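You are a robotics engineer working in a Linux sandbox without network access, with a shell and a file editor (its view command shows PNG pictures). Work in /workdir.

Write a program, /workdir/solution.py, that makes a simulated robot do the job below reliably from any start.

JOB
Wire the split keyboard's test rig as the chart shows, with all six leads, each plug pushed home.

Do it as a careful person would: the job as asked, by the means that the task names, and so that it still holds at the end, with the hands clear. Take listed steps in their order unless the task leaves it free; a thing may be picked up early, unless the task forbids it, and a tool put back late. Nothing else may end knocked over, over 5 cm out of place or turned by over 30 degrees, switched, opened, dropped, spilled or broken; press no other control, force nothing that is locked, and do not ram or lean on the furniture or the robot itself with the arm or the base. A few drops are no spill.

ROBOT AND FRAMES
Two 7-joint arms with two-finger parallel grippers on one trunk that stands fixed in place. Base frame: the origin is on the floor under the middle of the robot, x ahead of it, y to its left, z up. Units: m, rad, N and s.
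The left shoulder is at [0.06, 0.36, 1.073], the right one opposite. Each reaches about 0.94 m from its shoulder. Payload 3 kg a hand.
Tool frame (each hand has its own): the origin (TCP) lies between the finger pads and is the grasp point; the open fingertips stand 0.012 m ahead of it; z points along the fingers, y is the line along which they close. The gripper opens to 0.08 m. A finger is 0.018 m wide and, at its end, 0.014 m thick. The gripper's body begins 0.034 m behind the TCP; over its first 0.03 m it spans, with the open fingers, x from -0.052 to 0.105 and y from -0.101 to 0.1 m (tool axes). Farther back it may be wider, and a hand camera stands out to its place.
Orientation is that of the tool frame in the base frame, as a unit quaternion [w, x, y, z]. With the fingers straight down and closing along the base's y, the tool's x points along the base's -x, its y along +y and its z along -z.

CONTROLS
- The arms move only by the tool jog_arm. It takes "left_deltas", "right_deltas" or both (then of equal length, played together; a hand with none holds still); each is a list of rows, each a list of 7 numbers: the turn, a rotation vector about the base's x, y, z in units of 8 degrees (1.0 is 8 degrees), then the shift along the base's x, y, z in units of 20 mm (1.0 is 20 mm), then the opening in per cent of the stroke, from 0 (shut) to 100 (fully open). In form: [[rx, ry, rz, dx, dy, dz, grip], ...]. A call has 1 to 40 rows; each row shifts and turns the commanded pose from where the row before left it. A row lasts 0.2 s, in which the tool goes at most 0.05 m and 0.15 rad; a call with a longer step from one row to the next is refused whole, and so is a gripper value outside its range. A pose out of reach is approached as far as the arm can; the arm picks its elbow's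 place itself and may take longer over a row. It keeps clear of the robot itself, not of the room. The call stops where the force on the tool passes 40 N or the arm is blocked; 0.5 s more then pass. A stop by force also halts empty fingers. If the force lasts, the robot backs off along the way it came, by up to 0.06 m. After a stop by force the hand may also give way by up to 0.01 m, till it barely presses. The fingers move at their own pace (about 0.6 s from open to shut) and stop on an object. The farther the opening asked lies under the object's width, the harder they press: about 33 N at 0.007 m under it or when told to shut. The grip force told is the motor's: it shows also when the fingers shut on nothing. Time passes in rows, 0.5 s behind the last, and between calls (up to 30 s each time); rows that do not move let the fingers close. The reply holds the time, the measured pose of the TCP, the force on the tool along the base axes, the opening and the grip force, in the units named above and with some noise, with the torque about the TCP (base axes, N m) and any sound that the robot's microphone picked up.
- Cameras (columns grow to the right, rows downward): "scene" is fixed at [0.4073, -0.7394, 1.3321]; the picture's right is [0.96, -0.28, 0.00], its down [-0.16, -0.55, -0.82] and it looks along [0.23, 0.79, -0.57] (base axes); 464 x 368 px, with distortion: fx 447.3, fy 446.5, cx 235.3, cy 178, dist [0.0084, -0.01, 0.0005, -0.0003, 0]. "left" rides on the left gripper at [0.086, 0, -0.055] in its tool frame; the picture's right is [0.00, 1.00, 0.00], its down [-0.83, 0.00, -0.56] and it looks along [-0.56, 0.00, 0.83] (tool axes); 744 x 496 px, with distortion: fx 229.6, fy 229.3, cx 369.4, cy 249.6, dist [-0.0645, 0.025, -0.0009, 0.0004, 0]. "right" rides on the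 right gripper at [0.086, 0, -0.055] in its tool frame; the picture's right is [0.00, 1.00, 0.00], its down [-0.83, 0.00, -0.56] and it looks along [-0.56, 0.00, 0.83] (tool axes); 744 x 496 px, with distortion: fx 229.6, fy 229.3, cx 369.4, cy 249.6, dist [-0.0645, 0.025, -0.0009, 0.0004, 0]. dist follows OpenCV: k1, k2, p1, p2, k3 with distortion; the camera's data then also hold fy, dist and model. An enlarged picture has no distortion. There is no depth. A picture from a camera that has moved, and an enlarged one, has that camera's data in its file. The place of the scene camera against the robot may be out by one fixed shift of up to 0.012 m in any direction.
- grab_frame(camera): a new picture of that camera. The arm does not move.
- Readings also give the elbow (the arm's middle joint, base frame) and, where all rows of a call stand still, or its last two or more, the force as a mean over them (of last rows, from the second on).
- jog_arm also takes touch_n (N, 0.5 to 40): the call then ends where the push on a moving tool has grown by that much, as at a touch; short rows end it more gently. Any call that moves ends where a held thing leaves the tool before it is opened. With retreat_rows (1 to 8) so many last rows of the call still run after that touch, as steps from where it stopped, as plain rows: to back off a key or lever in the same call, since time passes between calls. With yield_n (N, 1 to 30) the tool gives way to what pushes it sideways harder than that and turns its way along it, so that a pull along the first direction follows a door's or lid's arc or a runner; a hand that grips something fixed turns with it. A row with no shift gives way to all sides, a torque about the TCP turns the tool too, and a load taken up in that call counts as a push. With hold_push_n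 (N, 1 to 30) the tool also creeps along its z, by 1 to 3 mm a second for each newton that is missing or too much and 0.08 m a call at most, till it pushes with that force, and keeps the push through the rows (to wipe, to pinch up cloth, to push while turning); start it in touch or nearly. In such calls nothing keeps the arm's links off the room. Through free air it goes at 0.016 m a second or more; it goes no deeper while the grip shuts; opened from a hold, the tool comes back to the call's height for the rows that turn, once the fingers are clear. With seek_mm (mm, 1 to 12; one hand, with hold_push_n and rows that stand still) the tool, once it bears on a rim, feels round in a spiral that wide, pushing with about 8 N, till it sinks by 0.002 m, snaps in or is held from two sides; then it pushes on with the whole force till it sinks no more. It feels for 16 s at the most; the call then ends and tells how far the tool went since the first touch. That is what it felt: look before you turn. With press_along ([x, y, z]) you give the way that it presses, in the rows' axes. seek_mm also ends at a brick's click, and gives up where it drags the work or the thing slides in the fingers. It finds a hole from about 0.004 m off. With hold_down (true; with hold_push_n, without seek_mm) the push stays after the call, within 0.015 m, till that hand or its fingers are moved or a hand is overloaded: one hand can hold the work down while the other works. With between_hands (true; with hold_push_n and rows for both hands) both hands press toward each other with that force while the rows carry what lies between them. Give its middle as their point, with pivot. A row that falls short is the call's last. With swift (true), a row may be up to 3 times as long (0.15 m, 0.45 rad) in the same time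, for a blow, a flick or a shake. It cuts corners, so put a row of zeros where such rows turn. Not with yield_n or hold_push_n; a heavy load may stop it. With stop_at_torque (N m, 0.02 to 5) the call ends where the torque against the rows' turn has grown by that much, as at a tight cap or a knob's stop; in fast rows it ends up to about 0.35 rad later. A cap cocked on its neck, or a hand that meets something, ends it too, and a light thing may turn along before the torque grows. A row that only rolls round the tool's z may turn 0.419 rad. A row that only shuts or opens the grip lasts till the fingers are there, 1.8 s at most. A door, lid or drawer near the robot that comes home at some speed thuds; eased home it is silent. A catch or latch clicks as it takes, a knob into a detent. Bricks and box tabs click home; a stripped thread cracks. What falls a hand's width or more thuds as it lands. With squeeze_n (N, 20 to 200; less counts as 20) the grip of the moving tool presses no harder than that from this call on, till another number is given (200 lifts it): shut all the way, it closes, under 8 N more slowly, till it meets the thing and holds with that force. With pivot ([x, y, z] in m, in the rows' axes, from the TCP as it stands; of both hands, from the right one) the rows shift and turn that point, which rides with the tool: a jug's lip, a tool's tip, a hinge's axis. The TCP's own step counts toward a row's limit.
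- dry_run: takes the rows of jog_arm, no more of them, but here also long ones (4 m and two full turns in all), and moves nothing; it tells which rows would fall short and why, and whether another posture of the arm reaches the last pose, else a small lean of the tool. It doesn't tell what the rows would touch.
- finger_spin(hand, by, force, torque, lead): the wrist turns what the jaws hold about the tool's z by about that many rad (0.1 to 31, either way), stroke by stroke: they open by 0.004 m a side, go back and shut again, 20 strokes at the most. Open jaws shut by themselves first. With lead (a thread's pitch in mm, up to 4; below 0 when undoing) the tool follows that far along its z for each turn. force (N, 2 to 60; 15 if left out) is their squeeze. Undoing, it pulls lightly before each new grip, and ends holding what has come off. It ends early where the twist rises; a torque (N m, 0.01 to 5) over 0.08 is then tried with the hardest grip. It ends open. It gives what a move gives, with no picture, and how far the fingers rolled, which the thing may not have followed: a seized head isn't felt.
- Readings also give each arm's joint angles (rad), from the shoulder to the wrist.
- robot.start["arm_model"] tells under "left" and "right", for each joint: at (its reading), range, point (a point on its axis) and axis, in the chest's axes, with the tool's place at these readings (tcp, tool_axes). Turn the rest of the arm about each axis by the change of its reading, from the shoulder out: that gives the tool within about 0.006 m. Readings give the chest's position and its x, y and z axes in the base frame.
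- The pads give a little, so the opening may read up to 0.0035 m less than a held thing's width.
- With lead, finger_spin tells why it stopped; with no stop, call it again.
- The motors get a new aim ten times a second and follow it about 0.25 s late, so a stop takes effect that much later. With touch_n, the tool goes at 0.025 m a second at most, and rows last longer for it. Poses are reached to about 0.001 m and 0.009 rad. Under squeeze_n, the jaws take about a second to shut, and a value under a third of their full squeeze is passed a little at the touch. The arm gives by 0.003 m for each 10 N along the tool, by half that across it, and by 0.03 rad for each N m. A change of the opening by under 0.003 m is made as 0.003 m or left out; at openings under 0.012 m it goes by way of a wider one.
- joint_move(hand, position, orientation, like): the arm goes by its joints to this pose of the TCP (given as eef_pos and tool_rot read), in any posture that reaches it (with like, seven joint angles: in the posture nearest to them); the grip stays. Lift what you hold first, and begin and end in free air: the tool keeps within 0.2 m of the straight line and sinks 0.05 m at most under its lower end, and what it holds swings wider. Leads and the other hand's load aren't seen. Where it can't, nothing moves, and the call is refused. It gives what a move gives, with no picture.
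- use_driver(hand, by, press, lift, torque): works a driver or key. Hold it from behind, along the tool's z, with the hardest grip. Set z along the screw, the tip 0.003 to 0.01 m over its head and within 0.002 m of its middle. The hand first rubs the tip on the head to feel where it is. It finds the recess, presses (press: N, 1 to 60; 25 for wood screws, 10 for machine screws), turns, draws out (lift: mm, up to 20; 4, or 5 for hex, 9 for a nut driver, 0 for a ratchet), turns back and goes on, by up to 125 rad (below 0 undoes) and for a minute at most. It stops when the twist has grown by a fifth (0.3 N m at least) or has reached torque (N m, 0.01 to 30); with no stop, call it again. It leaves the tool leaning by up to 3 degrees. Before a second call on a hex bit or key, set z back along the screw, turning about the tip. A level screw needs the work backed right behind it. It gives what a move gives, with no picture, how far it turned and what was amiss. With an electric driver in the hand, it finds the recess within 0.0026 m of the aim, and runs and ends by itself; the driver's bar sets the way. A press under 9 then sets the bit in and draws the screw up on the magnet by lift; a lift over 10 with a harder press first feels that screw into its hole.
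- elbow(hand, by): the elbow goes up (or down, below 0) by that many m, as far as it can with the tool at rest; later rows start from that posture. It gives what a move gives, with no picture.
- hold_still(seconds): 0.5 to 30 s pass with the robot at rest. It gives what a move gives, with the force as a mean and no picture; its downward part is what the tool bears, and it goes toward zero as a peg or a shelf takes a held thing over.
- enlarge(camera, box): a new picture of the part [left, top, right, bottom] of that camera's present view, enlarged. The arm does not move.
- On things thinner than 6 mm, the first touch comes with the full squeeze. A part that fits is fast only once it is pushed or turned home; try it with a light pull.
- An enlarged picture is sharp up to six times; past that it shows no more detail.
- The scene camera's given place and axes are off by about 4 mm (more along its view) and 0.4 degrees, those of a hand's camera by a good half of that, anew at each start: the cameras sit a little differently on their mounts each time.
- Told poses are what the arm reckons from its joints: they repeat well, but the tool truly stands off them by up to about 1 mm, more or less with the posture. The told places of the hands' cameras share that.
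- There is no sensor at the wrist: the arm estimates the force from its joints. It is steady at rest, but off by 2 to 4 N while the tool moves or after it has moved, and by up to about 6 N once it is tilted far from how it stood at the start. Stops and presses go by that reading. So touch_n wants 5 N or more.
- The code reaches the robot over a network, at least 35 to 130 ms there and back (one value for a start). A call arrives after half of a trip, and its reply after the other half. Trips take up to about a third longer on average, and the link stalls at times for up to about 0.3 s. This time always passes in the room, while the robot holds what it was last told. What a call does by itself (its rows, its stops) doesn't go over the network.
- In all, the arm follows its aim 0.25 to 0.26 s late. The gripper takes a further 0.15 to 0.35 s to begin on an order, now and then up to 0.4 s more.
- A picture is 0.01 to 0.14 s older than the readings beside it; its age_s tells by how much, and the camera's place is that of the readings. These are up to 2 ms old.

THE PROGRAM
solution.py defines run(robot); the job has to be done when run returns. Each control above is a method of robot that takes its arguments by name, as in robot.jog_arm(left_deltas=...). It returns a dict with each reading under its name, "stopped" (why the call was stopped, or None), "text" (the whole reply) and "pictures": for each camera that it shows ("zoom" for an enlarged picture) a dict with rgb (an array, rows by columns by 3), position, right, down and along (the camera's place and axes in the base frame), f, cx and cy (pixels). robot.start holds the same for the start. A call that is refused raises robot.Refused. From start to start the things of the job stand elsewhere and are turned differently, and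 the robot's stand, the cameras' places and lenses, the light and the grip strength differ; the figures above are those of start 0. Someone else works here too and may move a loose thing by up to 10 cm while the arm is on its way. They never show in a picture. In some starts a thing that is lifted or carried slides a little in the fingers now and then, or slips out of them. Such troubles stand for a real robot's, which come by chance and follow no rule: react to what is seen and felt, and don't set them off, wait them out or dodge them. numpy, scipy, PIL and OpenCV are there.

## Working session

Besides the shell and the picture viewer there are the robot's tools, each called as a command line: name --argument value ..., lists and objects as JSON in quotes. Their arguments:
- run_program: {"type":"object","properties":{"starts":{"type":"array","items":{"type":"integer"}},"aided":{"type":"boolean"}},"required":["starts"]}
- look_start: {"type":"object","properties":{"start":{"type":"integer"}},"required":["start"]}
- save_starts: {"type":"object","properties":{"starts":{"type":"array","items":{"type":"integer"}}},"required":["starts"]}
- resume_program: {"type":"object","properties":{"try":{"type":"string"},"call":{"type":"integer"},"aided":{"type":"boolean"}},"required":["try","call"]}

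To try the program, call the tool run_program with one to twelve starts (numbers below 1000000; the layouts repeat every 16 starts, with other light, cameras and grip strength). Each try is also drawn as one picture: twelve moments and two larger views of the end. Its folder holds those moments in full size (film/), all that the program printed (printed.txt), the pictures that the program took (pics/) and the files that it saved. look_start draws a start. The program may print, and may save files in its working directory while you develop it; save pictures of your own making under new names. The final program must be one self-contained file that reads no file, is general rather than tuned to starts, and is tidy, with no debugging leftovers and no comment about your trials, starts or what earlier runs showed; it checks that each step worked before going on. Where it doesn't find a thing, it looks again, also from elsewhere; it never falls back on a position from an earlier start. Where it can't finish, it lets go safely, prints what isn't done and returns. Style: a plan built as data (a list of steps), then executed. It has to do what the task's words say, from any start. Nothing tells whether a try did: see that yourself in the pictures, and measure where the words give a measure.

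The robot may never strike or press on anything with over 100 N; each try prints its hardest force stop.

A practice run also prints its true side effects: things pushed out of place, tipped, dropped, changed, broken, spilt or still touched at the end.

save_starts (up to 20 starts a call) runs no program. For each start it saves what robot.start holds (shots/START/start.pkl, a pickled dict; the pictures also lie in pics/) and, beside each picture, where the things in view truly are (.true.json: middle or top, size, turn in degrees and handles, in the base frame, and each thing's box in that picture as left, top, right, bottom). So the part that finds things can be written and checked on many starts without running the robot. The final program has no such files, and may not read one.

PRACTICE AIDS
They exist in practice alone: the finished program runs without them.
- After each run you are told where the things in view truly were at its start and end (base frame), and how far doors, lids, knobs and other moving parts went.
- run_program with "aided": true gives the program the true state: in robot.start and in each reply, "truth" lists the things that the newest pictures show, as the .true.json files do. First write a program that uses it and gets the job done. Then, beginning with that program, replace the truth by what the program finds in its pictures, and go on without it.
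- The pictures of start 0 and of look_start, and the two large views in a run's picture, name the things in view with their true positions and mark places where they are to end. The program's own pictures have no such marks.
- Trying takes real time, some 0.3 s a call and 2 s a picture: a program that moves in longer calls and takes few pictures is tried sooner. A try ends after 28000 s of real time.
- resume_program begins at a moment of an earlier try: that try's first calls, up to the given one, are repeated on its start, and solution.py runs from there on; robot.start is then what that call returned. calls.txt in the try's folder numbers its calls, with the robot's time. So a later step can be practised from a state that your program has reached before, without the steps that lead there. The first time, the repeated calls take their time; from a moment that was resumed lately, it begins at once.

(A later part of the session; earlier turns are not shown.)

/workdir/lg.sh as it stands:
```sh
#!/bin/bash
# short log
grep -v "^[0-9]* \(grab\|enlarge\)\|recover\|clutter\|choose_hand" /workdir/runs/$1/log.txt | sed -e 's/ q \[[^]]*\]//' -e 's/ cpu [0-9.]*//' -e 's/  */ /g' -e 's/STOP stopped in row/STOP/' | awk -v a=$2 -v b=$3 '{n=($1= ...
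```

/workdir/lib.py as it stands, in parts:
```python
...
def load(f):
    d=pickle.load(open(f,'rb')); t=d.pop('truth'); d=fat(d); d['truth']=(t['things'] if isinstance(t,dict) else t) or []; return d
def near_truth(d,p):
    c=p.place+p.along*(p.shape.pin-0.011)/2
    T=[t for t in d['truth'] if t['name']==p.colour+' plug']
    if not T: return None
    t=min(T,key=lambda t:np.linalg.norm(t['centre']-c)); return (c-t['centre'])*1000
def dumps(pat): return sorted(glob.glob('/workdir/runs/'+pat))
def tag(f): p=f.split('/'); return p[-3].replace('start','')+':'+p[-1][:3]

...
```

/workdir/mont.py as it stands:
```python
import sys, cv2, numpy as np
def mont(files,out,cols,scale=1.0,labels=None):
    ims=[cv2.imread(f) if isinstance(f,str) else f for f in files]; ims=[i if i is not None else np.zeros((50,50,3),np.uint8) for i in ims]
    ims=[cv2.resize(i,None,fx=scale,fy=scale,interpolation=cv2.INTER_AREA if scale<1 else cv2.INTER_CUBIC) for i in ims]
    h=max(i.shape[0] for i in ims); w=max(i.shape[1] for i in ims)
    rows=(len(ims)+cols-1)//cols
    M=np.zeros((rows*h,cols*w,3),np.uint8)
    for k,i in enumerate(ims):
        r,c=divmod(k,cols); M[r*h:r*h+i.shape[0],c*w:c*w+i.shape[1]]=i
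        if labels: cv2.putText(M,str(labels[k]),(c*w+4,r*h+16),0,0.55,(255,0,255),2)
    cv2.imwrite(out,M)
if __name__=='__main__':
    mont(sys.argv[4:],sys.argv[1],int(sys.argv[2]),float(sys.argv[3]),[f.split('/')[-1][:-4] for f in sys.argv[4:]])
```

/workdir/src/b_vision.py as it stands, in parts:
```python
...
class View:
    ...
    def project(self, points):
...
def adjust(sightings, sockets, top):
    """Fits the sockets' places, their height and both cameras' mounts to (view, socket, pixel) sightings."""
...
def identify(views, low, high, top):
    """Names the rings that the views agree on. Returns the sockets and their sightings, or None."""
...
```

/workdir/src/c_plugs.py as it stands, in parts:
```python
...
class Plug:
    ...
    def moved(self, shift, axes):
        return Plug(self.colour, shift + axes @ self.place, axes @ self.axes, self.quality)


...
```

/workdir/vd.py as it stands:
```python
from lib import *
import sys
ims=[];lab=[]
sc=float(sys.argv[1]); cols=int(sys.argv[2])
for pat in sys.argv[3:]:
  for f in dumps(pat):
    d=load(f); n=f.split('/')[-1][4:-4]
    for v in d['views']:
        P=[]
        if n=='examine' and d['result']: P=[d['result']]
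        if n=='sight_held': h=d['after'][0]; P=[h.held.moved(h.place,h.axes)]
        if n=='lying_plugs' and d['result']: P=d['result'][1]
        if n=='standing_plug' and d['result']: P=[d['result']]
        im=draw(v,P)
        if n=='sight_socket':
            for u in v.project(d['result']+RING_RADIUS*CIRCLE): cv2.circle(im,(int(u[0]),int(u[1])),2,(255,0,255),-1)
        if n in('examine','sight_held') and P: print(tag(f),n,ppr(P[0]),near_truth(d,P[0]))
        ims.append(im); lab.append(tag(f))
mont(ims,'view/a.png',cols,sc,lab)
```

View /workdir/view/a.png

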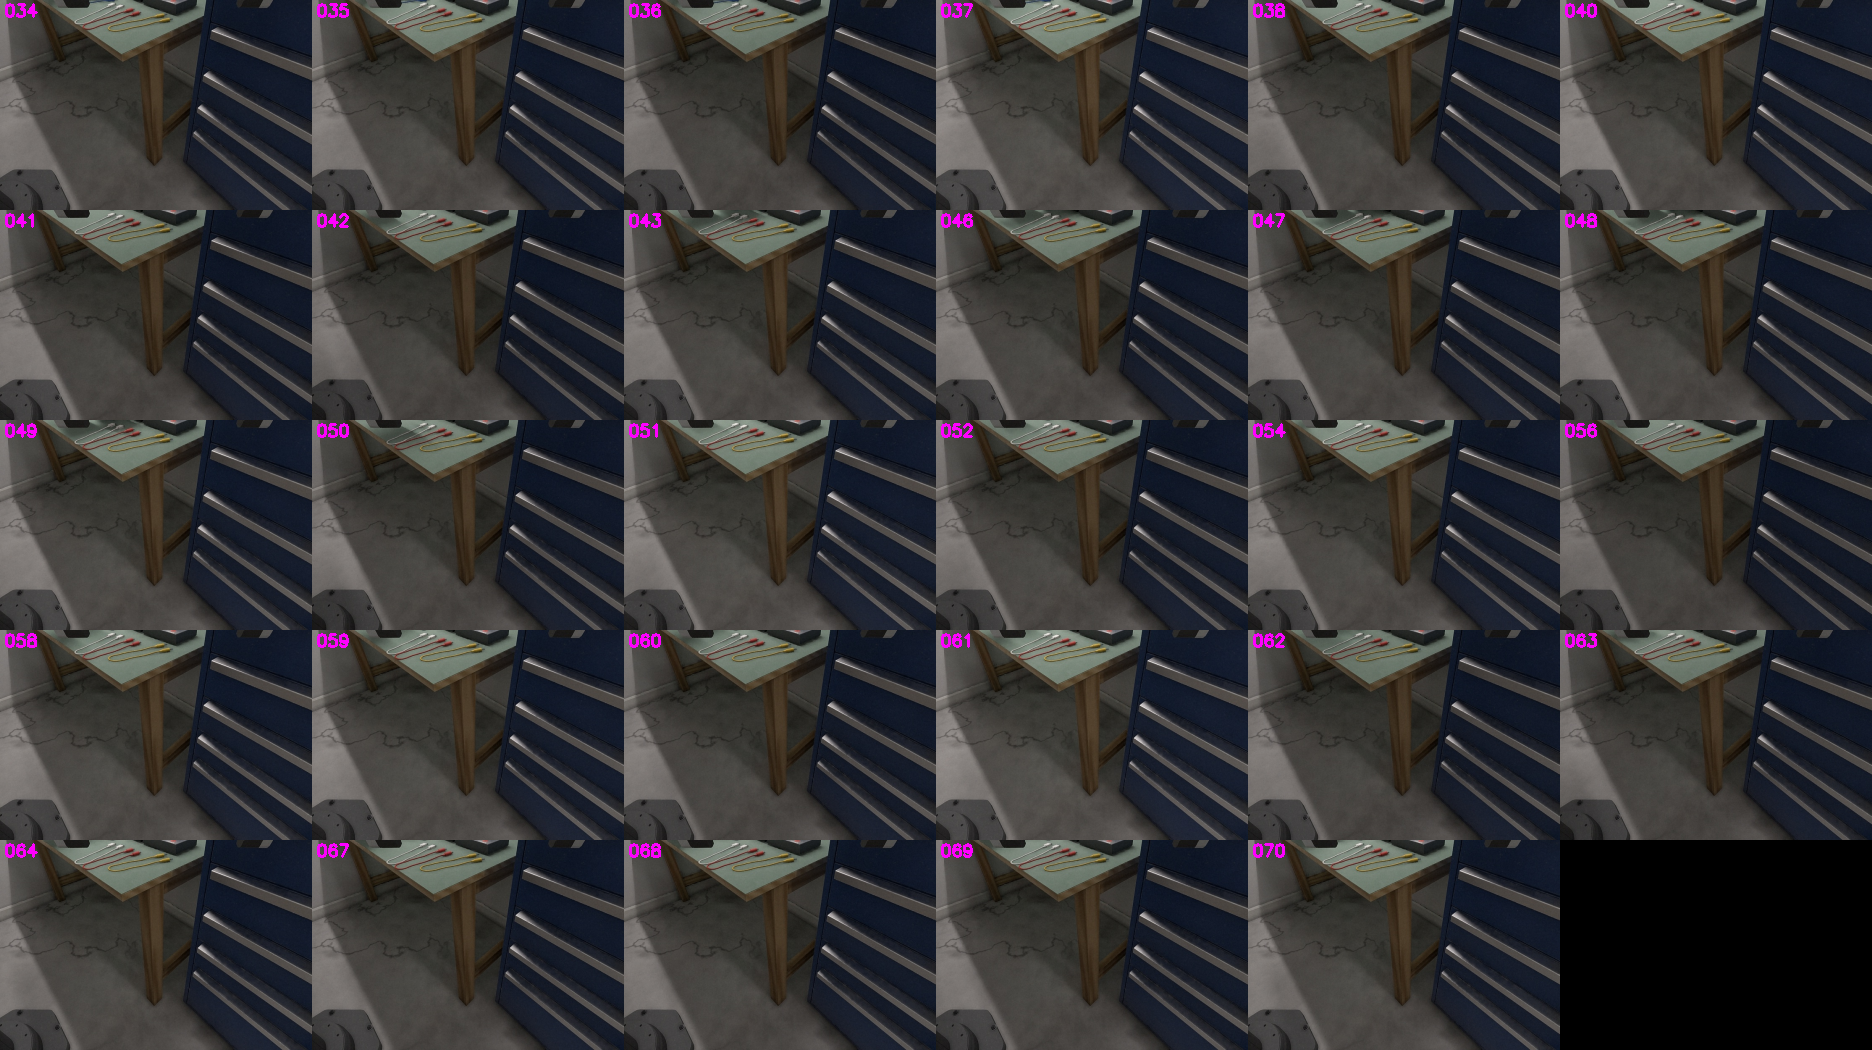

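```bash
cd /workdir; cat > t12.py <<'E'
from lib import *
for f in dumps('009*/dump/*examine*')+dumps('009*/dump/*sight_held*'):
    d=load(f); h=d['after'][0]; v=d['views'][-1]
    p=d['result'] if 'exam' in f else h.held.moved(h.place,h.axes)
    print(tag(f),f[-10:-4],h.name,((v.told_place-h.place)@h.axes*1000).round(1),(h.mount*1000).round(1),near_truth(d,p).round(1) if p else None)
for f in dumps('009*/dump/*survey*'):
    d=load(f); st=d['after'][0]; V=d['views']
    found=identify(V,st.sockets['tester USB']-[0.05,0.28,0],st.sockets['tester USB']+[0.08,0.28,0],0.78)
    m,s,e=adjust(found[1],found[0],0.78)
    print(tag(f),'top %.4f'%s['tester USB'][2],'err %.2f'%e,[ (sum(1 for a in found[1] if a[0] is v), round(float(np.sqrt(np.mean([((v.project(s[a[1]])-a[2])**2).sum() for a in found[1] if a[0] is v]))),2)) for v in V])
E
python t12.py
```

```text
009_16:031 xamine left [ 84.5   0.5 -53.8] [-1.3  2.8  0.9 -0.  -1.   4. ] [-0.3 -0.5 -0.8]
009_16:059 xamine left [ 86.4  -0.9 -53.9] [-1.3  2.8  0.9 -0.  -1.   4. ] [ 0.6 -1.1 -1.2]
009_17:033 xamine left [ 84.9   0.5 -54.1] [ 2.2  1.  -4.   2.4 -1.7 -3.4] [ 0.2  0.3 -0.4]
009_17:057 xamine left [ 85.8  -0.9 -53.7] [ 2.2  1.  -4.   2.4 -1.7 -3.4] [-0.2 -0.2 -0.4]
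009_17:078 xamine left [ 85.7   0.5 -53.3] [ 2.2  1.  -4.   2.4 -1.7 -3.4] [-0.1  0.1  0.2]
009_17:103 xamine right [ 86.2   1.  -54.6] [-1.   0.3  0.4 -7.1 -7.7 -5.9] [1.1 0.7 0.1]
009_17:112 xamine right [ 86.    0.8 -54.8] [-1.   0.3  0.4 -7.1 -7.7 -5.9] [ 0.7  0.4 -0.3]
009_19:030 xamine right [ 86.3   0.9 -54.8] [ 1.1 -0.1 -1.2 -0.1 -1.3  4. ] [-1.8  0.9 -4.7]
009_19:053 xamine right [ 84.8   0.5 -54.1] [ 1.1 -0.1 -1.2 -0.1 -1.3  4. ] [-2.1 -0.6 -2.8]
009_19:073 xamine right [ 87.   -1.  -54.9] [ 1.1 -0.1 -1.2 -0.1 -1.3  4. ] [-0.7 -0.3 -4.4]
009_19:097 xamine right [ 84.6   0.6 -54.5] [ 1.1 -0.1 -1.2 -0.1 -1.3  4. ] [-0.3 -0.5 -4.4]
009_19:106 xamine right [ 85.    0.7 -54.9] [ 1.1 -0.1 -1.2 -0.1 -1.3  4. ] [-0.4 -0.  -3.9]
009_19:127 xamine right [ 86.7   0.1 -54.6] [ 1.1 -0.1 -1.2 -0.1 -1.3  4. ] [ 0.   0.2 -3.9]
009_19:156 xamine left [ 85.    0.1 -52.9] [-1.4  0.8  0.7 -4.5  4.6  2.1] [-1.3  0.7  0.3]
009_20:033 xamine left [ 84.9   0.1 -53.5] [ 3.1  1.4 -2.3 -4.5 -0.9 -3. ] [-0.5 -0.5 -1. ]
009_20:057 xamine left [ 86.2  -0.5 -53.3] [ 3.1  1.4 -2.3 -4.5 -0.9 -3. ] [ 1.5 -1.1 -0.9]
009_20:082 xamine left [ 86.7   0.1 -53.9] [ 3.1  1.4 -2.3 -4.5 -0.9 -3. ] [ 2.5 -0.1 -1.1]
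009_16:042 t_held left [ 84.8   0.1 -53.2] [-1.3  2.8  0.9 -0.  -1.   4. ] [-0.5 -1.1  0.4]
009_16:070 t_held left [ 85.1   0.1 -53.2] [-1.3  2.8  0.9 -0.  -1.   4. ] [-0.2 -1.5  2.5]
009_17:044 t_held left [ 85.1  -0.6 -53.8] [ 2.2  1.  -4.   2.4 -1.7 -3.4] [-1.  -0.3  2.4]
009_17:065 t_held left [ 85.3   0.  -53.7] [ 2.2  1.  -4.   2.4 -1.7 -3.4] [-0.4 -1.4  1.6]
009_17:089 t_held left [ 85.2  -0.1 -53.7] [ 2.2  1.  -4.   2.4 -1.7 -3.4] [-0.7 -0.2  1. ]
009_19:041 t_held right [ 85.3   0.2 -56. ] [ 1.1 -0.1 -1.2 -0.1 -1.3  4. ] [-0.9 -0.4  1.9]
009_19:061 t_held right [ 85.5   0.4 -55.1] [ 1.1 -0.1 -1.2 -0.1 -1.3  4. ] [-0.2 -0.  -1.6]
009_19:084 t_held right [ 85.1   0.4 -54.9] [ 1.1 -0.1 -1.2 -0.1 -1.3  4. ] [-0.7  0.1  2. ]
009_19:114 t_held right [ 85.6   0.4 -55.1] [ 1.1 -0.1 -1.2 -0.1 -1.3  4. ] [-0.5 -1.  -0.8]
009_19:138 t_held right [ 85.6  -0.  -55.5] [ 1.1 -0.1 -1.2 -0.1 -1.3  4. ] [ 4.  -0.1  0.3]
009_20:044 t_held left [ 85.   -0.2 -53.1] [ 3.1  1.4 -2.3 -4.5 -0.9 -3. ] [1.1 0.2 0.9]
009_20:065 t_held left [ 85.3  -0.2 -53.3] [ 3.1  1.4 -2.3 -4.5 -0.9 -3. ] [ 0.3 -0.7  1. ]
009_16:024 top 0.7797 err 0.23 [(12, 0.61), (11, 0.58), (12, 0.33), (12, 0.29), (11, 0.43), (9, 0.56), (12, 0.5), (12, 0.76), (8, 0.36), (12, 0.43)]
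009_17:024 top 0.7805 err 0.14 [(12, 0.57), (12, 0.45), (12, 0.32), (12, 0.54), (11, 0.46), (9, 0.18), (12, 0.23), (11, 0.38), (8, 0.44), (12, 0.29)]
009_19:024 top 0.7783 err 0.30 [(12, 0.8), (11, 0.59), (12, 0.88), (12, 0.74), (11, 0.89), (9, 0.49), (12, 0.91), (11, 0.34), (8, 0.4), (12, 0.55)]
009_20:024 top 0.7790 err 0.16 [(12, 0.5), (12, 0.19), (12, 0.22), (11, 0.25), (11, 0.31), (9, 0.24), (12, 0.4), (9, 0.36), (8, 0.41), (12, 0.58)]
```

```bash
cd /workdir; ./lg.sh 009_start16 44 46 900; ./lg.sh 009_start16 73 73 900; ./lg.sh 009_start20 67 69 900; ./lg.sh 009_start20 47 47 900;  ./lg.sh 009_start19 140 142 900; python vd.py 0.5 5 '009*16/dump/*sight_*' '009*20/dump/06*sight_*' '009*19/dump/13*sight_*' '009*19/dump/127_ex*' >/dev/null
```

```text
44 t89 jog_a l 7 [0.7725, -0.0367, 0.8098] z [ 0.96 0. -0.29] gap 0.0109 F [-3.1, 1.3, -1.2] 
45 t98 jog_a l 3 [0.7742, -0.0363, 0.7994] z [ 0.95 0. -0.3 ] gap 0.0109 F [-2.2, 2.3, -4.4] STOP 3 (left hand): it sank and bears again, or is held from two sides; the commanded pose is now the measured one the left tool went since the first touch: [0.0007, -0.0002, -0.005]
46 t99 jog_a l 4 [0.7737, -0.0371, 0.8286] z [ 0.96 0.01 -0.28] gap 0.0109 F [-3.7, 0.7, -3.6] 
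 !! insert the plug did not go home
 > 46 insert [left held([-2.5746 0.6136 10.1949] ang 73.3 q0.78) tester POWER L] -> None
 !! plug_in_first the plug did not go home
 > 46 plug_in_first [. red tester POWER L left POWER] -> None
73 t165 jog_a l 3 [0.7772, -0.0363, 0.8001] z [ 0.93 -0. -0.37] gap 0.0109 F [-1.9, 0.0, -2.5] STOP 3 (left hand): it sank and bears again, or is held from two sides; the commanded pose is now the measured one the left tool went since the first touch: [0.0002, 0.0003, -0.0052]
67 t136 jog_a l 7 [0.7367, 0.2687, 0.812] z [ 0.94 0.23 -0.26] gap 0.0108 F [-1.5, 0.1, 0.1] 
68 t153 jog_a l 3 [0.7388, 0.2696, 0.8032] z [ 0.95 0.2 -0.25] gap 0.0108 F [5.2, -0.7, 7.2] the left tool went since the first touch: [0.0025, 0.001, -0.0043]
69 t155 jog_a l 4 [0.7324, 0.2682, 0.8233] z [ 0.94 0.23 -0.27] gap 0.0108 F [-1.5, -0.6, -1.3] 
 !! insert the plug did not go home
 > 69 insert [left held([-4.712 0.4064 10.0093] ang 75.3 q0.79) left POWER] -> None
 !! plug_in_second the plug did not go home
 > 69 plug_in_second [. red left POWER tester POWER L] -> None
47 t100 jog_a l 3 [0.7743, 0.064, 0.7978] z [ 0.94 0. -0.34] gap 0.0105 F [-0.4, 0.1, 1.9] STOP 3 (left hand): it sank and bears again, or is held from two sides; the commanded pose is now the measured one the left tool went since the first touch: [-0.0004, -0.0001, -0.0077] heard: snap
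 > 47 insert [left held([-1.6731 0.4371 10.6088] ang 69.2 q0.74) tester POWER L] -> None
140 t270 jog_a r 7 [0.7773, -0.1099, 0.8134] z [ 0.78 -0. -0.62] gap 0.0152 F [2.3, 4.6, 1.6] 
141 t288 jog_a r 3 [0.782, -0.1082, 0.8059] z [ 0.78 0.01 -0.62] gap 0.0152 F [0.4, 10.6, 9.4] the right tool went since the first touch: [0.005, 0.0016, -0.0019]
142 t289 jog_a r 3 [0.777, -0.1139, 0.8238] z [ 0.78 -0.01 -0.62] gap 0.0152 F [2.6, 5.0, -1.9] 
 !! insert the plug did not go home
 > 142 insert [right held([ 2.3953 0.3187 16.4762] ang 51.5 q0.68) tester USB] -> None
 !! plug_in_first the plug did not go home
 > 142 plug_in_first [. white tester USB left USB] -> None
```

View /workdir/view/a.png

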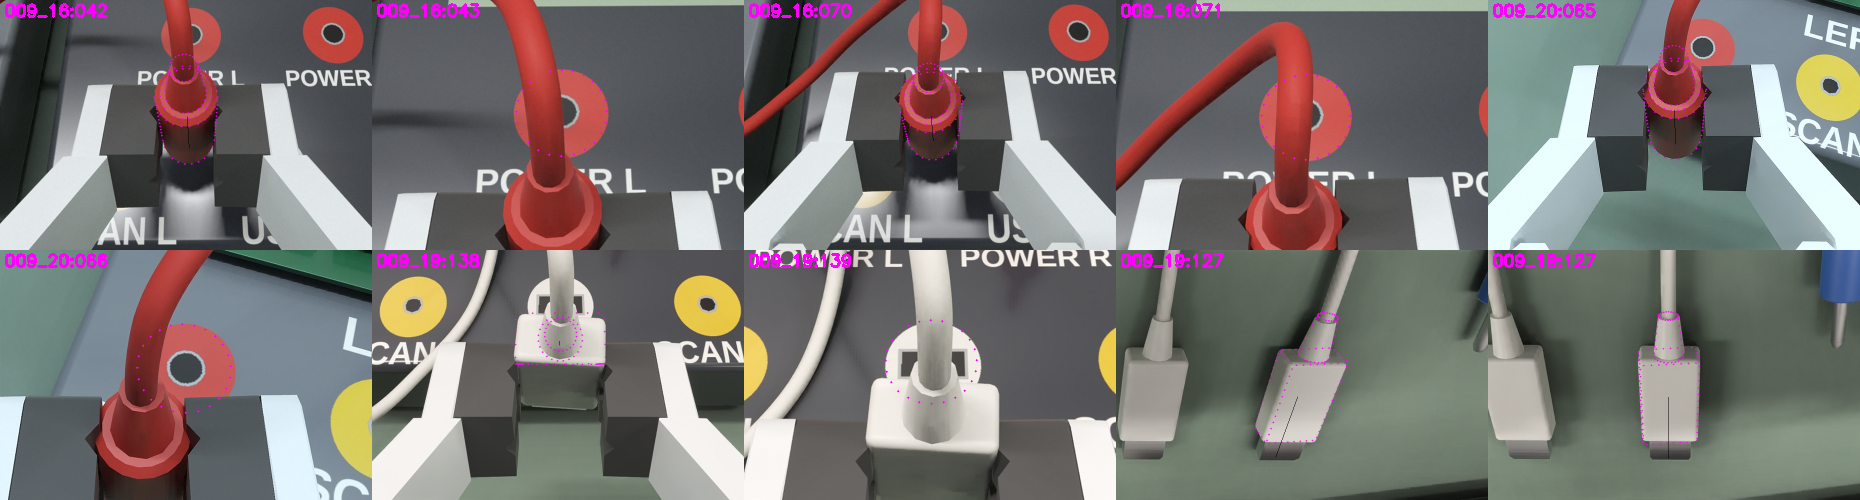

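```bash
cd /workdir; tail -12 runs/009_start19/log.txt | cut -c1-260;  ./lg.sh 009_start17 70 112 200 | grep -v "^[0-9]* t"; grep -h "t[0-9]* joint" runs/009_start1[79]/log.txt | cut -d' ' -f1-4,5-7,9-14,20- | cut -c1-170 | head -24
```

```text
159 t325 jog_a l 1 [0.6507, 0.0238, 0.7564] z [-0.15  0.24 -0.96] gap 0.0152 F [0.2, 0.0, 0.5] q [ 0.21  1.07  0.48  1.3  -0.61  1.19 -3.58] 
  > 159 grasp [left held([-2.0169 -0.     12.1562] ang 71.9 q0.00) <white [0.6484 0.0286 0.7453] az107 p2.0 r9 q0.53> 72] -> None cpu 0.1
160 t326 jog_a l 3 [0.6506, 0.024, 0.7856] z [-0.15  0.24 -0.96] gap 0.0152 F [1.1, 0.0, -0.2] q [ 0.19  1.01  0.5   1.33 -0.6   1.22 -3.59] 
161 t330 jog_a l 18 [0.6309, 0.0305, 1.1583] z [-0.15  0.24 -0.96] gap 0.0152 F [0.5, -1.1, -1.0] q [ 0.07  0.77  0.98  0.92 -0.69  1.98 -3.64] 
162 grab_frame 
  > 162 free_spot [. . white [0.6313 0.0299 0.7383]] -> [0.6313 0.0299 0.7413] cpu 0.0
163 t333 joint l 0 [0.5712, 0.0437, 1.1588] z [-0.18  0.   -0.98] gap 0.0152 F [1.3, -0.9, 0.2] q [ 0.4   0.24  0.14  1.51  0.06  1.55 -2.6 ] 
164 joint_move REFUSED it found no way there; nothing moved
  !! hang_and_lay joint_move was refused: it found no way there; nothing moved
  > 164 hang_and_lay [left held([-2.0169 -0.     12.1562] ang 71.9 q0.00) tester USB [0.6313 0.0299 0.7383]] -> None cpu 0.2
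  !! plug_in_first joint_move was refused: it found no way there; nothing moved
  > 164 plug_in_first [. white tester USB left USB] -> None cpu 1.9
 > 71 let_go [left] -> None
 > 71 plug_in_second [. red left POWER tester POWER L] -> None
== 71 plug_in_first [. red tester POWER R right POWER]
 > 74 lying_plugs [left red -0.0343 0] -> [. [<red [ 0.6751 -0.0662 0.7465] az0 p0.0 r0 q0.98> <red [ 0.6791 -0.0242 0.7465] az0 p0.0 r0 q0.97>]]
 > 78 examine [left <red [ 0.6751 -0.0662 0.7465] az0 p0.0 r0 q0.98>] -> <red [ 0.6749 -0.067 0.7462] az-4 p-0.2 r0 q0.85>
 > 81 grasp [left held([-2.0559 0. 10.8763] ang 65.9 q0.00) <red [ 0.6749 -0.067 0.7462] az-4 p-0.2 r0 q0.85> 66] -> None
 > 84 free_spot [. . red [ 0.6311 -0.0742 0.7405]] -> [ 0.6231 -0.0582 0.7435]
 > 87 hang_and_lay [left held([-2.0559 0. 10.8763] ang 65.9 q0.00) tester POWER R [ 0.6311 -0.0742 0.7405]] -> [ 0.6231 -0.0582 0.7435]
 > 89 sight_held [left held([-2.7722 0.2977 8.6922] ang 71.6 q0.77)] -> None
 > 90 sight_socket [left held([-2.7722 0.2977 8.6922] ang 71.6 q0.77) tester POWER R] -> [0.8325 0.0652 0.7805]
 > 92 insert [left held([-2.7722 0.2977 8.6922] ang 71.6 q0.77) tester POWER R] -> None
 > 95 let_go [left] -> None
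 > 95 plug_in_first [. red tester POWER R right POWER] -> None
== 95 plug_in_second [. red right POWER tester POWER R]
 > 99 lying_plugs [right red -0.0582 180] -> [. [<red [ 0.6631 -0.0242 0.7465] az-160 p0.0 r0 q1.00>]]
 > 103 examine [right <red [ 0.6631 -0.0242 0.7465] az-160 p0.0 r0 q1.00>] -> <red [ 0.6621 -0.0247 0.7461] az-157 p-1.2 r0 q0.80>
 !! grasp there is no room to grip the plug
 > 103 grasp [right <red [ 0.6621 -0.0247 0.7461] az-157 p-1.2 r0 q0.80> 72] -> None
 !! plug_in_second there is no room to grip the plug
 > 103 plug_in_second [. red right POWER tester POWER R] -> None
 > 106 let_go [right] -> None
== 106 plug_in_second [. red right POWER tester POWER R]
 > 108 lying_plugs [right red -0.0582 180] -> [. [<red [ 0.6611 -0.0242 0.7465] az-160 p0.0 r0 q1.00>]]
 > 112 examine [right <red [ 0.6611 -0.0242 0.7465] az-160 p0.0 r0 q1.00>] -> <red [ 0.6618 -0.025 0.7457] az-158 p-2.2 r0 q0.80>
 !! grasp there is no room to grip the plug
 > 112 grasp [right <red [ 0.6618 -0.025 0.7457] az-158 p-2.2 r0 q0.80> 72] -> None
 !! plug_in_second there is no room to grip the plug
 > 112 plug_in_second [. red right POWER tester POWER R] -> None
16 t31 joint l 0 [0.7189, 0.107, z [ 0.94  0.  [0.4, 4.3, -3.8] q [ 0.5   0.64 -0.08  1.9  -2.48  0.67 -0.34] 
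18 t36 joint l 0 [0.3707, 0.5001, z [ 0.24 -0.24 -0.94] gap q [-0.5  -0.52 -0.04  2.9   0.48  0.73 -1.67] 
23 t48 joint r 0 [0.7184, 0.0661, z [ 0.94 -0.   -1.9, 1.8] q [ 0.64  0.85  0.02  1.55 -2.09  0.72 -0.69] 
26 t54 joint r 0 [0.3698, -0.5001, z [ 0.24  0.24 -0.94] 0.1] q [-0.48 -0.68 -0.09  2.82  0.35  0.95 -1.53] 
40 t78 joint l 0 [0.5309, 0.2488, z [-0.18  0.   0.0, 0.5] q [ 0.17 -0.13  0.05  1.96  0.04  1.48 -2.93] 
41 t83 joint l 0 [0.5305, 0.2491, z [ 0.91  0.  [0.1, 2.4, -3.8] q [ 0.11 -0.46  0.02  2.55 -2.18  0.14 -0.88] 
51 t108 joint l 0 [0.6506, 0.2397, z [-0. -0. -1.] gap 0.0217 [ 0.23  0.37 -0.03  2.01  0.01  0.77 -2.95] 
63 t128 joint l 0 [0.681, 0.2534, z [ 0.9   0.3 [0.0, 2.2, -3.7] q [ 0.45  0.46 -0.17  2.18 -2.34  0.82 -0.32] 
72 t146 joint l 0 [0.6307, -0.0347, z [-0.17 -0.   -0.99] 1.0] q [ 0.64  0.7  -0.08  1.43  0.16  1.16  0.51] 
85 t168 joint l 0 [0.5609, -0.0681, z [-0.17 -0.   -0.98] -0.1] q [ 0.54  0.45  0.18  1.21  0.04  1.62 -2.43] 
86 t171 joint l 0 [0.5612, -0.0687, z [ 0.91  0.  [-0.2, 3.8, -3.4] q [ 0.67  0.07  0.15  2.05 -1.54  0.74 -1.21] 
96 t195 joint l 0 [0.3699, 0.4996, z [ 0.24 -0.24 -0.94] gap q [-0.49 -0.53 -0.04  2.9   0.49  0.74 -1.68] 
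12 t20 joint l 0 [0.7204, -0.0313, z [ 0.18 -0.   1.4, -0.1] q [ 0.61  0.8  -0.08  1.36 -0.05  0.84 -0.28] 
16 t28 joint l 0 [0.7206, -0.0918, z [ 0.94  0.  [-1.1, 1.7, -2.3] q [ 0.66  0.89  0.02  1.47 -2.03  0.72 -0.74] 
18 t32 joint l 0 [0.3696, 0.4999, z [ 0.24 -0.24 -0.94] gap q [-0.49 -0.53 -0.05  2.9   0.48  0.73 -1.67] 
23 t43 joint r 0 [0.7209, -0.1308, z [ 0.94  0.  [2.0, 5.9, 2.0] q [ 0.47  0.63 -0.09  1.92 -2.56  0.67 -0.29] 
25 t49 joint r 0 [0.6315, 0.0139, z [-0.17  0.   -0.4, -1.0] q [ 0.61  0.67 -0.07  1.49  0.15  1.14  0.48] 
37 t69 joint r 0 [0.5676, 0.063, z [-0.17  0.   0.3, -0.2] q [ 0.51  0.46  0.21  1.2   0.02  1.63 -2.44] 
38 t73 joint r 0 [0.5672, 0.063, z [ 0.91 -0.   5.2, 0.0] q [ 0.68  0.07  0.12  2.05 -1.56  0.73 -1.2 ] 
59 t117 joint r 0 [0.6808, 0.0732, z [ 0.95 -0.01 -0.3 ] 0.5] q [ 0.64  0.75  0.09  1.7  -2.12  0.85 -0.65] 
80 t157 joint r 0 [0.5677, -0.2772, z [-0.17  0.   2.1, -0.4] q [ 0.2  -0.04 -0.05  1.86  0.03  1.49 -2.99] 
81 t161 joint r 0 [0.5675, -0.2772, z [ 0.91 -0.   6.1, 2.2] q [ 0.26 -0.35 -0.18  2.44 -2.33  0.15 -0.83] 
91 t186 joint r 0 [0.6512, -0.2663, z [-0. -0. -1.] gap 0.0207 [ 0.19  0.36 -0.03  2.03  0.02  0.75 -3.  ] 
112 t216 joint r 0 [0.6812, -0.2955, z [ 0.91 -0.27 -0.31] gap q [ 0.7   0.5  -0.51  2.19 -2.49  0.71 -0.1 ] 
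```

```bash
cd /workdir && ls && cat build.sh && wc -l src/* && cat src/a_geometry.py src/b_vision.py
```

```text
base.py
build.sh
calib.pkl
dev.py
devwrap.py
exp.py
kin.py
lg.sh
lib.py
lib0.py
lib1.py
mont.py
ob.py
obs.py
old_c_plugs.py
pics
runs
shots
solution.py
src
start0
t1.py
t10.py
t11.py
t12.py
t2.py
t3.py
t4.py
t5.py
t6.py
t7.py
t8.py
t9.py
tri.py
vd.py
view
#!/bin/bash
# build.sh [dev] [extra file]
cd /workdir
python - "$@" <<'P'
import sys,glob
s='\n\n\n'.join(open(f).read().strip('\n') for f in sorted(glob.glob('src/[a-h]_*.py')))+'\n'
if len(sys.argv)>1:
    s+=open('devwrap.py').read()
    for f in sys.argv[2:]: s+='\n'+open(f).read()
compile(s,'solution.py','exec'); open('solution.py','w').write(s); print(len(s.split('\n')),'lines')
P
   60 src/a_geometry.py
  173 src/b_vision.py
  173 src/c_plugs.py
  279 src/d_arm.py
  361 src/e_job.py
 1046 total
"""Wires the split keyboard's test rig: six leads, twelve plugs, each pushed home."""
from collections import namedtuple
from dataclasses import dataclass
from functools import lru_cache

import cv2
import numpy as np
from scipy.optimize import least_squares
from scipy.spatial import ConvexHull
from scipy.spatial.transform import Rotation

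X, Y, Z = np.eye(3)
HANDS = ("left", "right")
SIDE = {"left": 1, "right": -1}


# ---------------------------------------------------------------- geometry

def unit(v):
    return v / np.linalg.norm(v, axis=-1, keepdims=True)


def turn(axis, degrees):
    return Rotation.from_rotvec(np.radians(degrees) * axis).as_matrix()


def turn_between(a, b):
    """The rotation vector that takes attitude a to attitude b."""
    return Rotation.from_matrix(b @ np.swapaxes(a, -1, -2)).as_rotvec()


def attitude(azimuth, tilt, roll=0.0):
    """Fingers down, rolled about themselves, then tilted towards the azimuth (degrees)."""
    return turn(Z, azimuth) @ turn(Y, -tilt) @ turn(Z, roll) @ np.diag([-1.0, 1.0, -1.0])


def heading(v):
    return np.degrees(np.arctan2(v[1], v[0]))


def wrap(degrees):
    return (degrees + 180) % 360 - 180


def at_height(p, z):
    return np.array([p[0], p[1], z])


# ---------------------------------------------------------------- the rig

SOCKETS = {   # by ring colour, from left to right
    "red": ("left POWER", "tester POWER L", "tester POWER R", "right POWER"),
    "yellow": ("left SCAN", "tester SCAN L", "tester SCAN R", "right SCAN"),
    "white": ("left USB", "tester USB"),
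    "blue": ("left LINK", "right LINK"),
}
FRONT_ROW = ("left POWER", "left SCAN", "left USB", "left LINK", "tester SCAN L", "tester USB",
             "tester SCAN R", "right LINK", "right SCAN", "right POWER")


# ---------------------------------------------------------------- pictures

MAT_TINT = np.array([0.885, 1.0, 0.935], np.float32)   # the bench mat under white light
RING_RADIUS = 0.0096
RING_LOOK = {   # the mix of channels that sets a ring off from its box, and its hole's half sizes
    "red": ((1, -1, 0), (0.0036, 0.0036)),
    "yellow": ((0.5, 0.5, -1), (0.0022, 0.0022)),
    "blue": ((-1, 0, 1), (0.0022, 0.0022)),
    "white": ((0.33, 0.33, 0.33), (0.0026, 0.0064)),
}
CIRCLE = np.array([[np.cos(a), np.sin(a), 0] for a in np.arange(24) * np.pi / 12])


def ramp(value, low, high):
    return np.clip((value - low) / (high - low), 0, 1)


class View:
    """A hand camera's picture, with the camera's place and with colours relative to the mat."""

    def __init__(self, picture, hand, tool_axes, mount=np.zeros(6), mat=None):
        self.hand, self.tool_axes, self.rgb = hand, tool_axes, picture["rgb"]
        self.told_place = np.array(picture["position"], float)
        self.told_axes = np.array([picture[k] for k in ("right", "down", "along")], float).T
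        self.focal = np.array([picture["f"], picture.get("fy", picture["f"])], float)
        self.centre = np.array([picture["cx"], picture["cy"]], float)
        dist = picture.get("dist")
        self.dist = np.zeros(5) if dist is None else np.array(dist, float)
        self.mat, self.maps = mat, {}
        self.remount(mount)

    def remount(self, mount):
        """Corrects the camera's place by a shift and a turn, both in tool axes."""
        self.place = self.told_place + self.tool_axes @ mount[:3]
        self.axes = Rotation.from_rotvec(self.tool_axes @ mount[3:]).as_matrix() @ self.told_axes

    def project(self, points):
        p = (np.asarray(points) - self.place) @ self.axes
        depth = np.maximum(p[..., 2], 1e-3)
        x, y = p[..., 0] / depth, p[..., 1] / depth
        k1, k2, p1, p2, k3 = self.dist
        r = np.minimum(x * x + y * y, 9.0)
        gain = 1 + r * (k1 + r * (k2 + r * k3))
        bent = np.stack([x * gain + 2 * p1 * x * y + p2 * (r + 2 * x * x),
                         y * gain + p1 * (r + 2 * y * y) + 2 * p2 * x * y], -1)
        return self.centre + self.focal * bent

    def shows(self, points, border=0):
        uv = self.project(points)
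        return ((uv >= border) & (uv <= np.array(self.rgb.shape[1::-1]) - 1 - border)).all(-1)

    def sample(self, image, points):
        """The image's values where the points are seen."""
        uv = np.clip(self.project(points), -9, 9999).astype(np.float32).reshape(-1, 2)
        rows = np.resize(uv, (len(uv) // 1000 + 1, 1000, 2))
        values = cv2.remap(image, rows, None, cv2.INTER_LINEAR).reshape(-1, *image.shape[2:])
        return values[:len(uv)].reshape(points.shape[:-1] + image.shape[2:])

    def balanced(self):
        if "balanced" not in self.maps:
            smooth = cv2.GaussianBlur(self.rgb.astype(np.float32), (0, 0), 0.4 + self.focal[0] / 1200)
            self.maps["balanced"] = smooth * (MAT_TINT / self.mat).astype(np.float32)
        return self.maps["balanced"]

    def tint(self, name):
        """For each pixel, how far it leans towards that lead's colour, and its brightness on a log scale."""
        if ("tint", name) not in self.maps:
            r, g, b = np.moveaxis(self.balanced(), -1, 0)
            level = np.maximum(np.maximum(r, g), b) + 0.25
            if name == "red":
                lean = r - g - 0.6 * np.maximum(g - b, 0)
            elif name == "yellow":
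                lean = 1.3 * (np.minimum(r, g) - b)
            elif name == "blue":
                lean = b - (r + g) / 2 - 0.05 * level
            else:
                cast = np.maximum(np.ptp([r, g, b], axis=0) - 0.1 * level, 0) + 3 * np.maximum(g - (r + b) / 2, 0)
                lean = level * (0.12 + 0.4 * np.log(level)) - cast
            self.maps["tint", name] = np.dstack([lean / level, np.log(level - 0.15)]).astype(np.float32)
        return self.maps["tint", name]

    def colour(self, name):
        """For each pixel, from 0 to 1, how much it has that lead's colour."""
        if name not in self.maps:
            self.maps[name] = ramp(self.tint(name)[..., 0], 0.06, 0.28)
        return self.maps[name]


def level_grid(low, high, z, step):
    xs, ys = np.arange(low[0], high[0], step), np.arange(low[1], high[1], step)
    return np.stack(np.meshgrid(xs, ys, [z], indexing="ij"), -1)[:, :, 0]


def mat_colour(view, low, high, z):
    """The colour that most of that part of the bench has."""
    grid = level_grid(low, high, z, 0.004)
    return np.median(view.sample(view.rgb, grid)[view.shows(grid)], axis=0)


def find_rings(view, colour, low, high, z, step=0.001):
    """The socket rings of one colour in a level rectangle, best first, as (likeness, centre)."""
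    grid = level_grid(low, high, z, step)
    rgb = view.sample(view.balanced(), grid)
    weights, hole = RING_LOOK[colour]
    tint = rgb @ np.array(weights, np.float32)
    reach = int(0.0125 / step)
    x, y = np.mgrid[-reach:reach + 1, -reach:reach + 1] * step
    radius = np.hypot(x, y)
    slot = np.maximum(abs(x) - hole[0], abs(y) - hole[1]) if hole[0] != hole[1] else radius - hole[0]
    model = ((1 - ramp(radius - RING_RADIUS, -0.001, 0.001)) * ramp(slot, -0.001, 0.001)).astype(np.float32)
    likeness = np.nan_to_num(cv2.matchTemplate(tint, model, cv2.TM_CCOEFF_NORMED))
    peaks = (likeness > 0.72) & (likeness == cv2.dilate(likeness, np.ones((reach, reach), np.uint8)))
    found = []
    for i, j in zip(*np.nonzero(peaks[1:-1, 1:-1])):
        patch = likeness[i:i + 3, j:j + 3].astype(float)
        shift = [(a - c) / (2 * (a - 2 * b + c) - 1e-9) for a, b, c in (patch[:, 1], patch[1])]
        centre = grid[i + 1 + reach, j + 1 + reach] + step * np.array(shift + [0])
        rim = view.sample(view.colour(colour), centre + 0.0078 * CIRCLE[None])[0]
        around = view.sample(view.balanced(), centre + 0.0122 * CIRCLE[None])[0]
        if np.sort(rim)[1] > 0.4 and np.median(around[:, 1]) < 1.25 * np.median(view.sample(
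                view.balanced(), centre + 0.0078 * CIRCLE[None])[0].max(-1)) / 1.5:
            found.append((patch[1, 1], centre))
    return sorted(found, key=lambda ring: -ring[0])


def adjust(sightings, sockets, top):
    """Fits the sockets' places, their height and both cameras' mounts to (view, socket, pixel) sightings."""
    names = list(sockets)
    views = list({id(view): view for view, _, _ in sightings}.values())
    seen = [([names.index(name) for v, name, _ in sightings if v is view],
             np.array([uv for v, _, uv in sightings if v is view])) for view in views]

    def unpack(x):
        places = np.c_[x[13:].reshape(-1, 2), np.full(len(names), x[12])]
        return dict(zip(HANDS, x[:12].reshape(2, 6))), places

    def misfit(x):
        mounts, places = unpack(x)
        parts = [x[:12] / np.tile([0.003] * 3 + [0.005] * 3, 2), [(x[12] - top) / 0.01]]
        for view, (index, pixels) in zip(views, seen):
            view.remount(mounts[view.hand])
            parts.append((view.project(places[index]) - pixels).ravel() / 0.5)
        return np.concatenate(parts)

    guess = np.r_[np.zeros(12), top, np.array([sockets[name][:2] for name in names]).ravel()]
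    best = least_squares(misfit, guess, loss="soft_l1", x_scale=0.001, max_nfev=25)
    error = np.median(np.abs(misfit(best.x)[13:])) * 0.5
    mounts, places = unpack(best.x)
    return mounts, dict(zip(names, places)), error


def identify(views, low, high, top):
    """Names the rings that the views agree on. Returns the sockets and their sightings, or None."""
    sockets, sightings = {}, []
    for colour, names in SOCKETS.items():
        groups = []
        for view in views:
            for likeness, centre in find_rings(view, colour, low, high, top):
                group = next((g for g in groups if np.linalg.norm(g[0][2] - centre) < 0.014), None)
                if group is None:
                    groups.append(group := [])
                group.append((likeness, view, centre))
        groups = sorted((g for g in groups if len(g) > 1), key=lambda g: -sum(r[0] for r in g))[:len(names)]
        if len(groups) < len(names):
            return None
        for name, group in zip(names, sorted(groups, key=lambda g: -g[0][2][1])):
            sockets[name] = np.median([centre for _, _, centre in group], axis=0)
            sightings += [(view, name, view.project(centre)) for _, view, centre in group]
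    row = np.array([sockets[name] for name in FRONT_ROW])
    in_order = np.all(np.diff(row[:, 1]) < -0.025) and np.ptp(row[:, 0]) < 0.06
    return (sockets, sightings) if in_order else None
```

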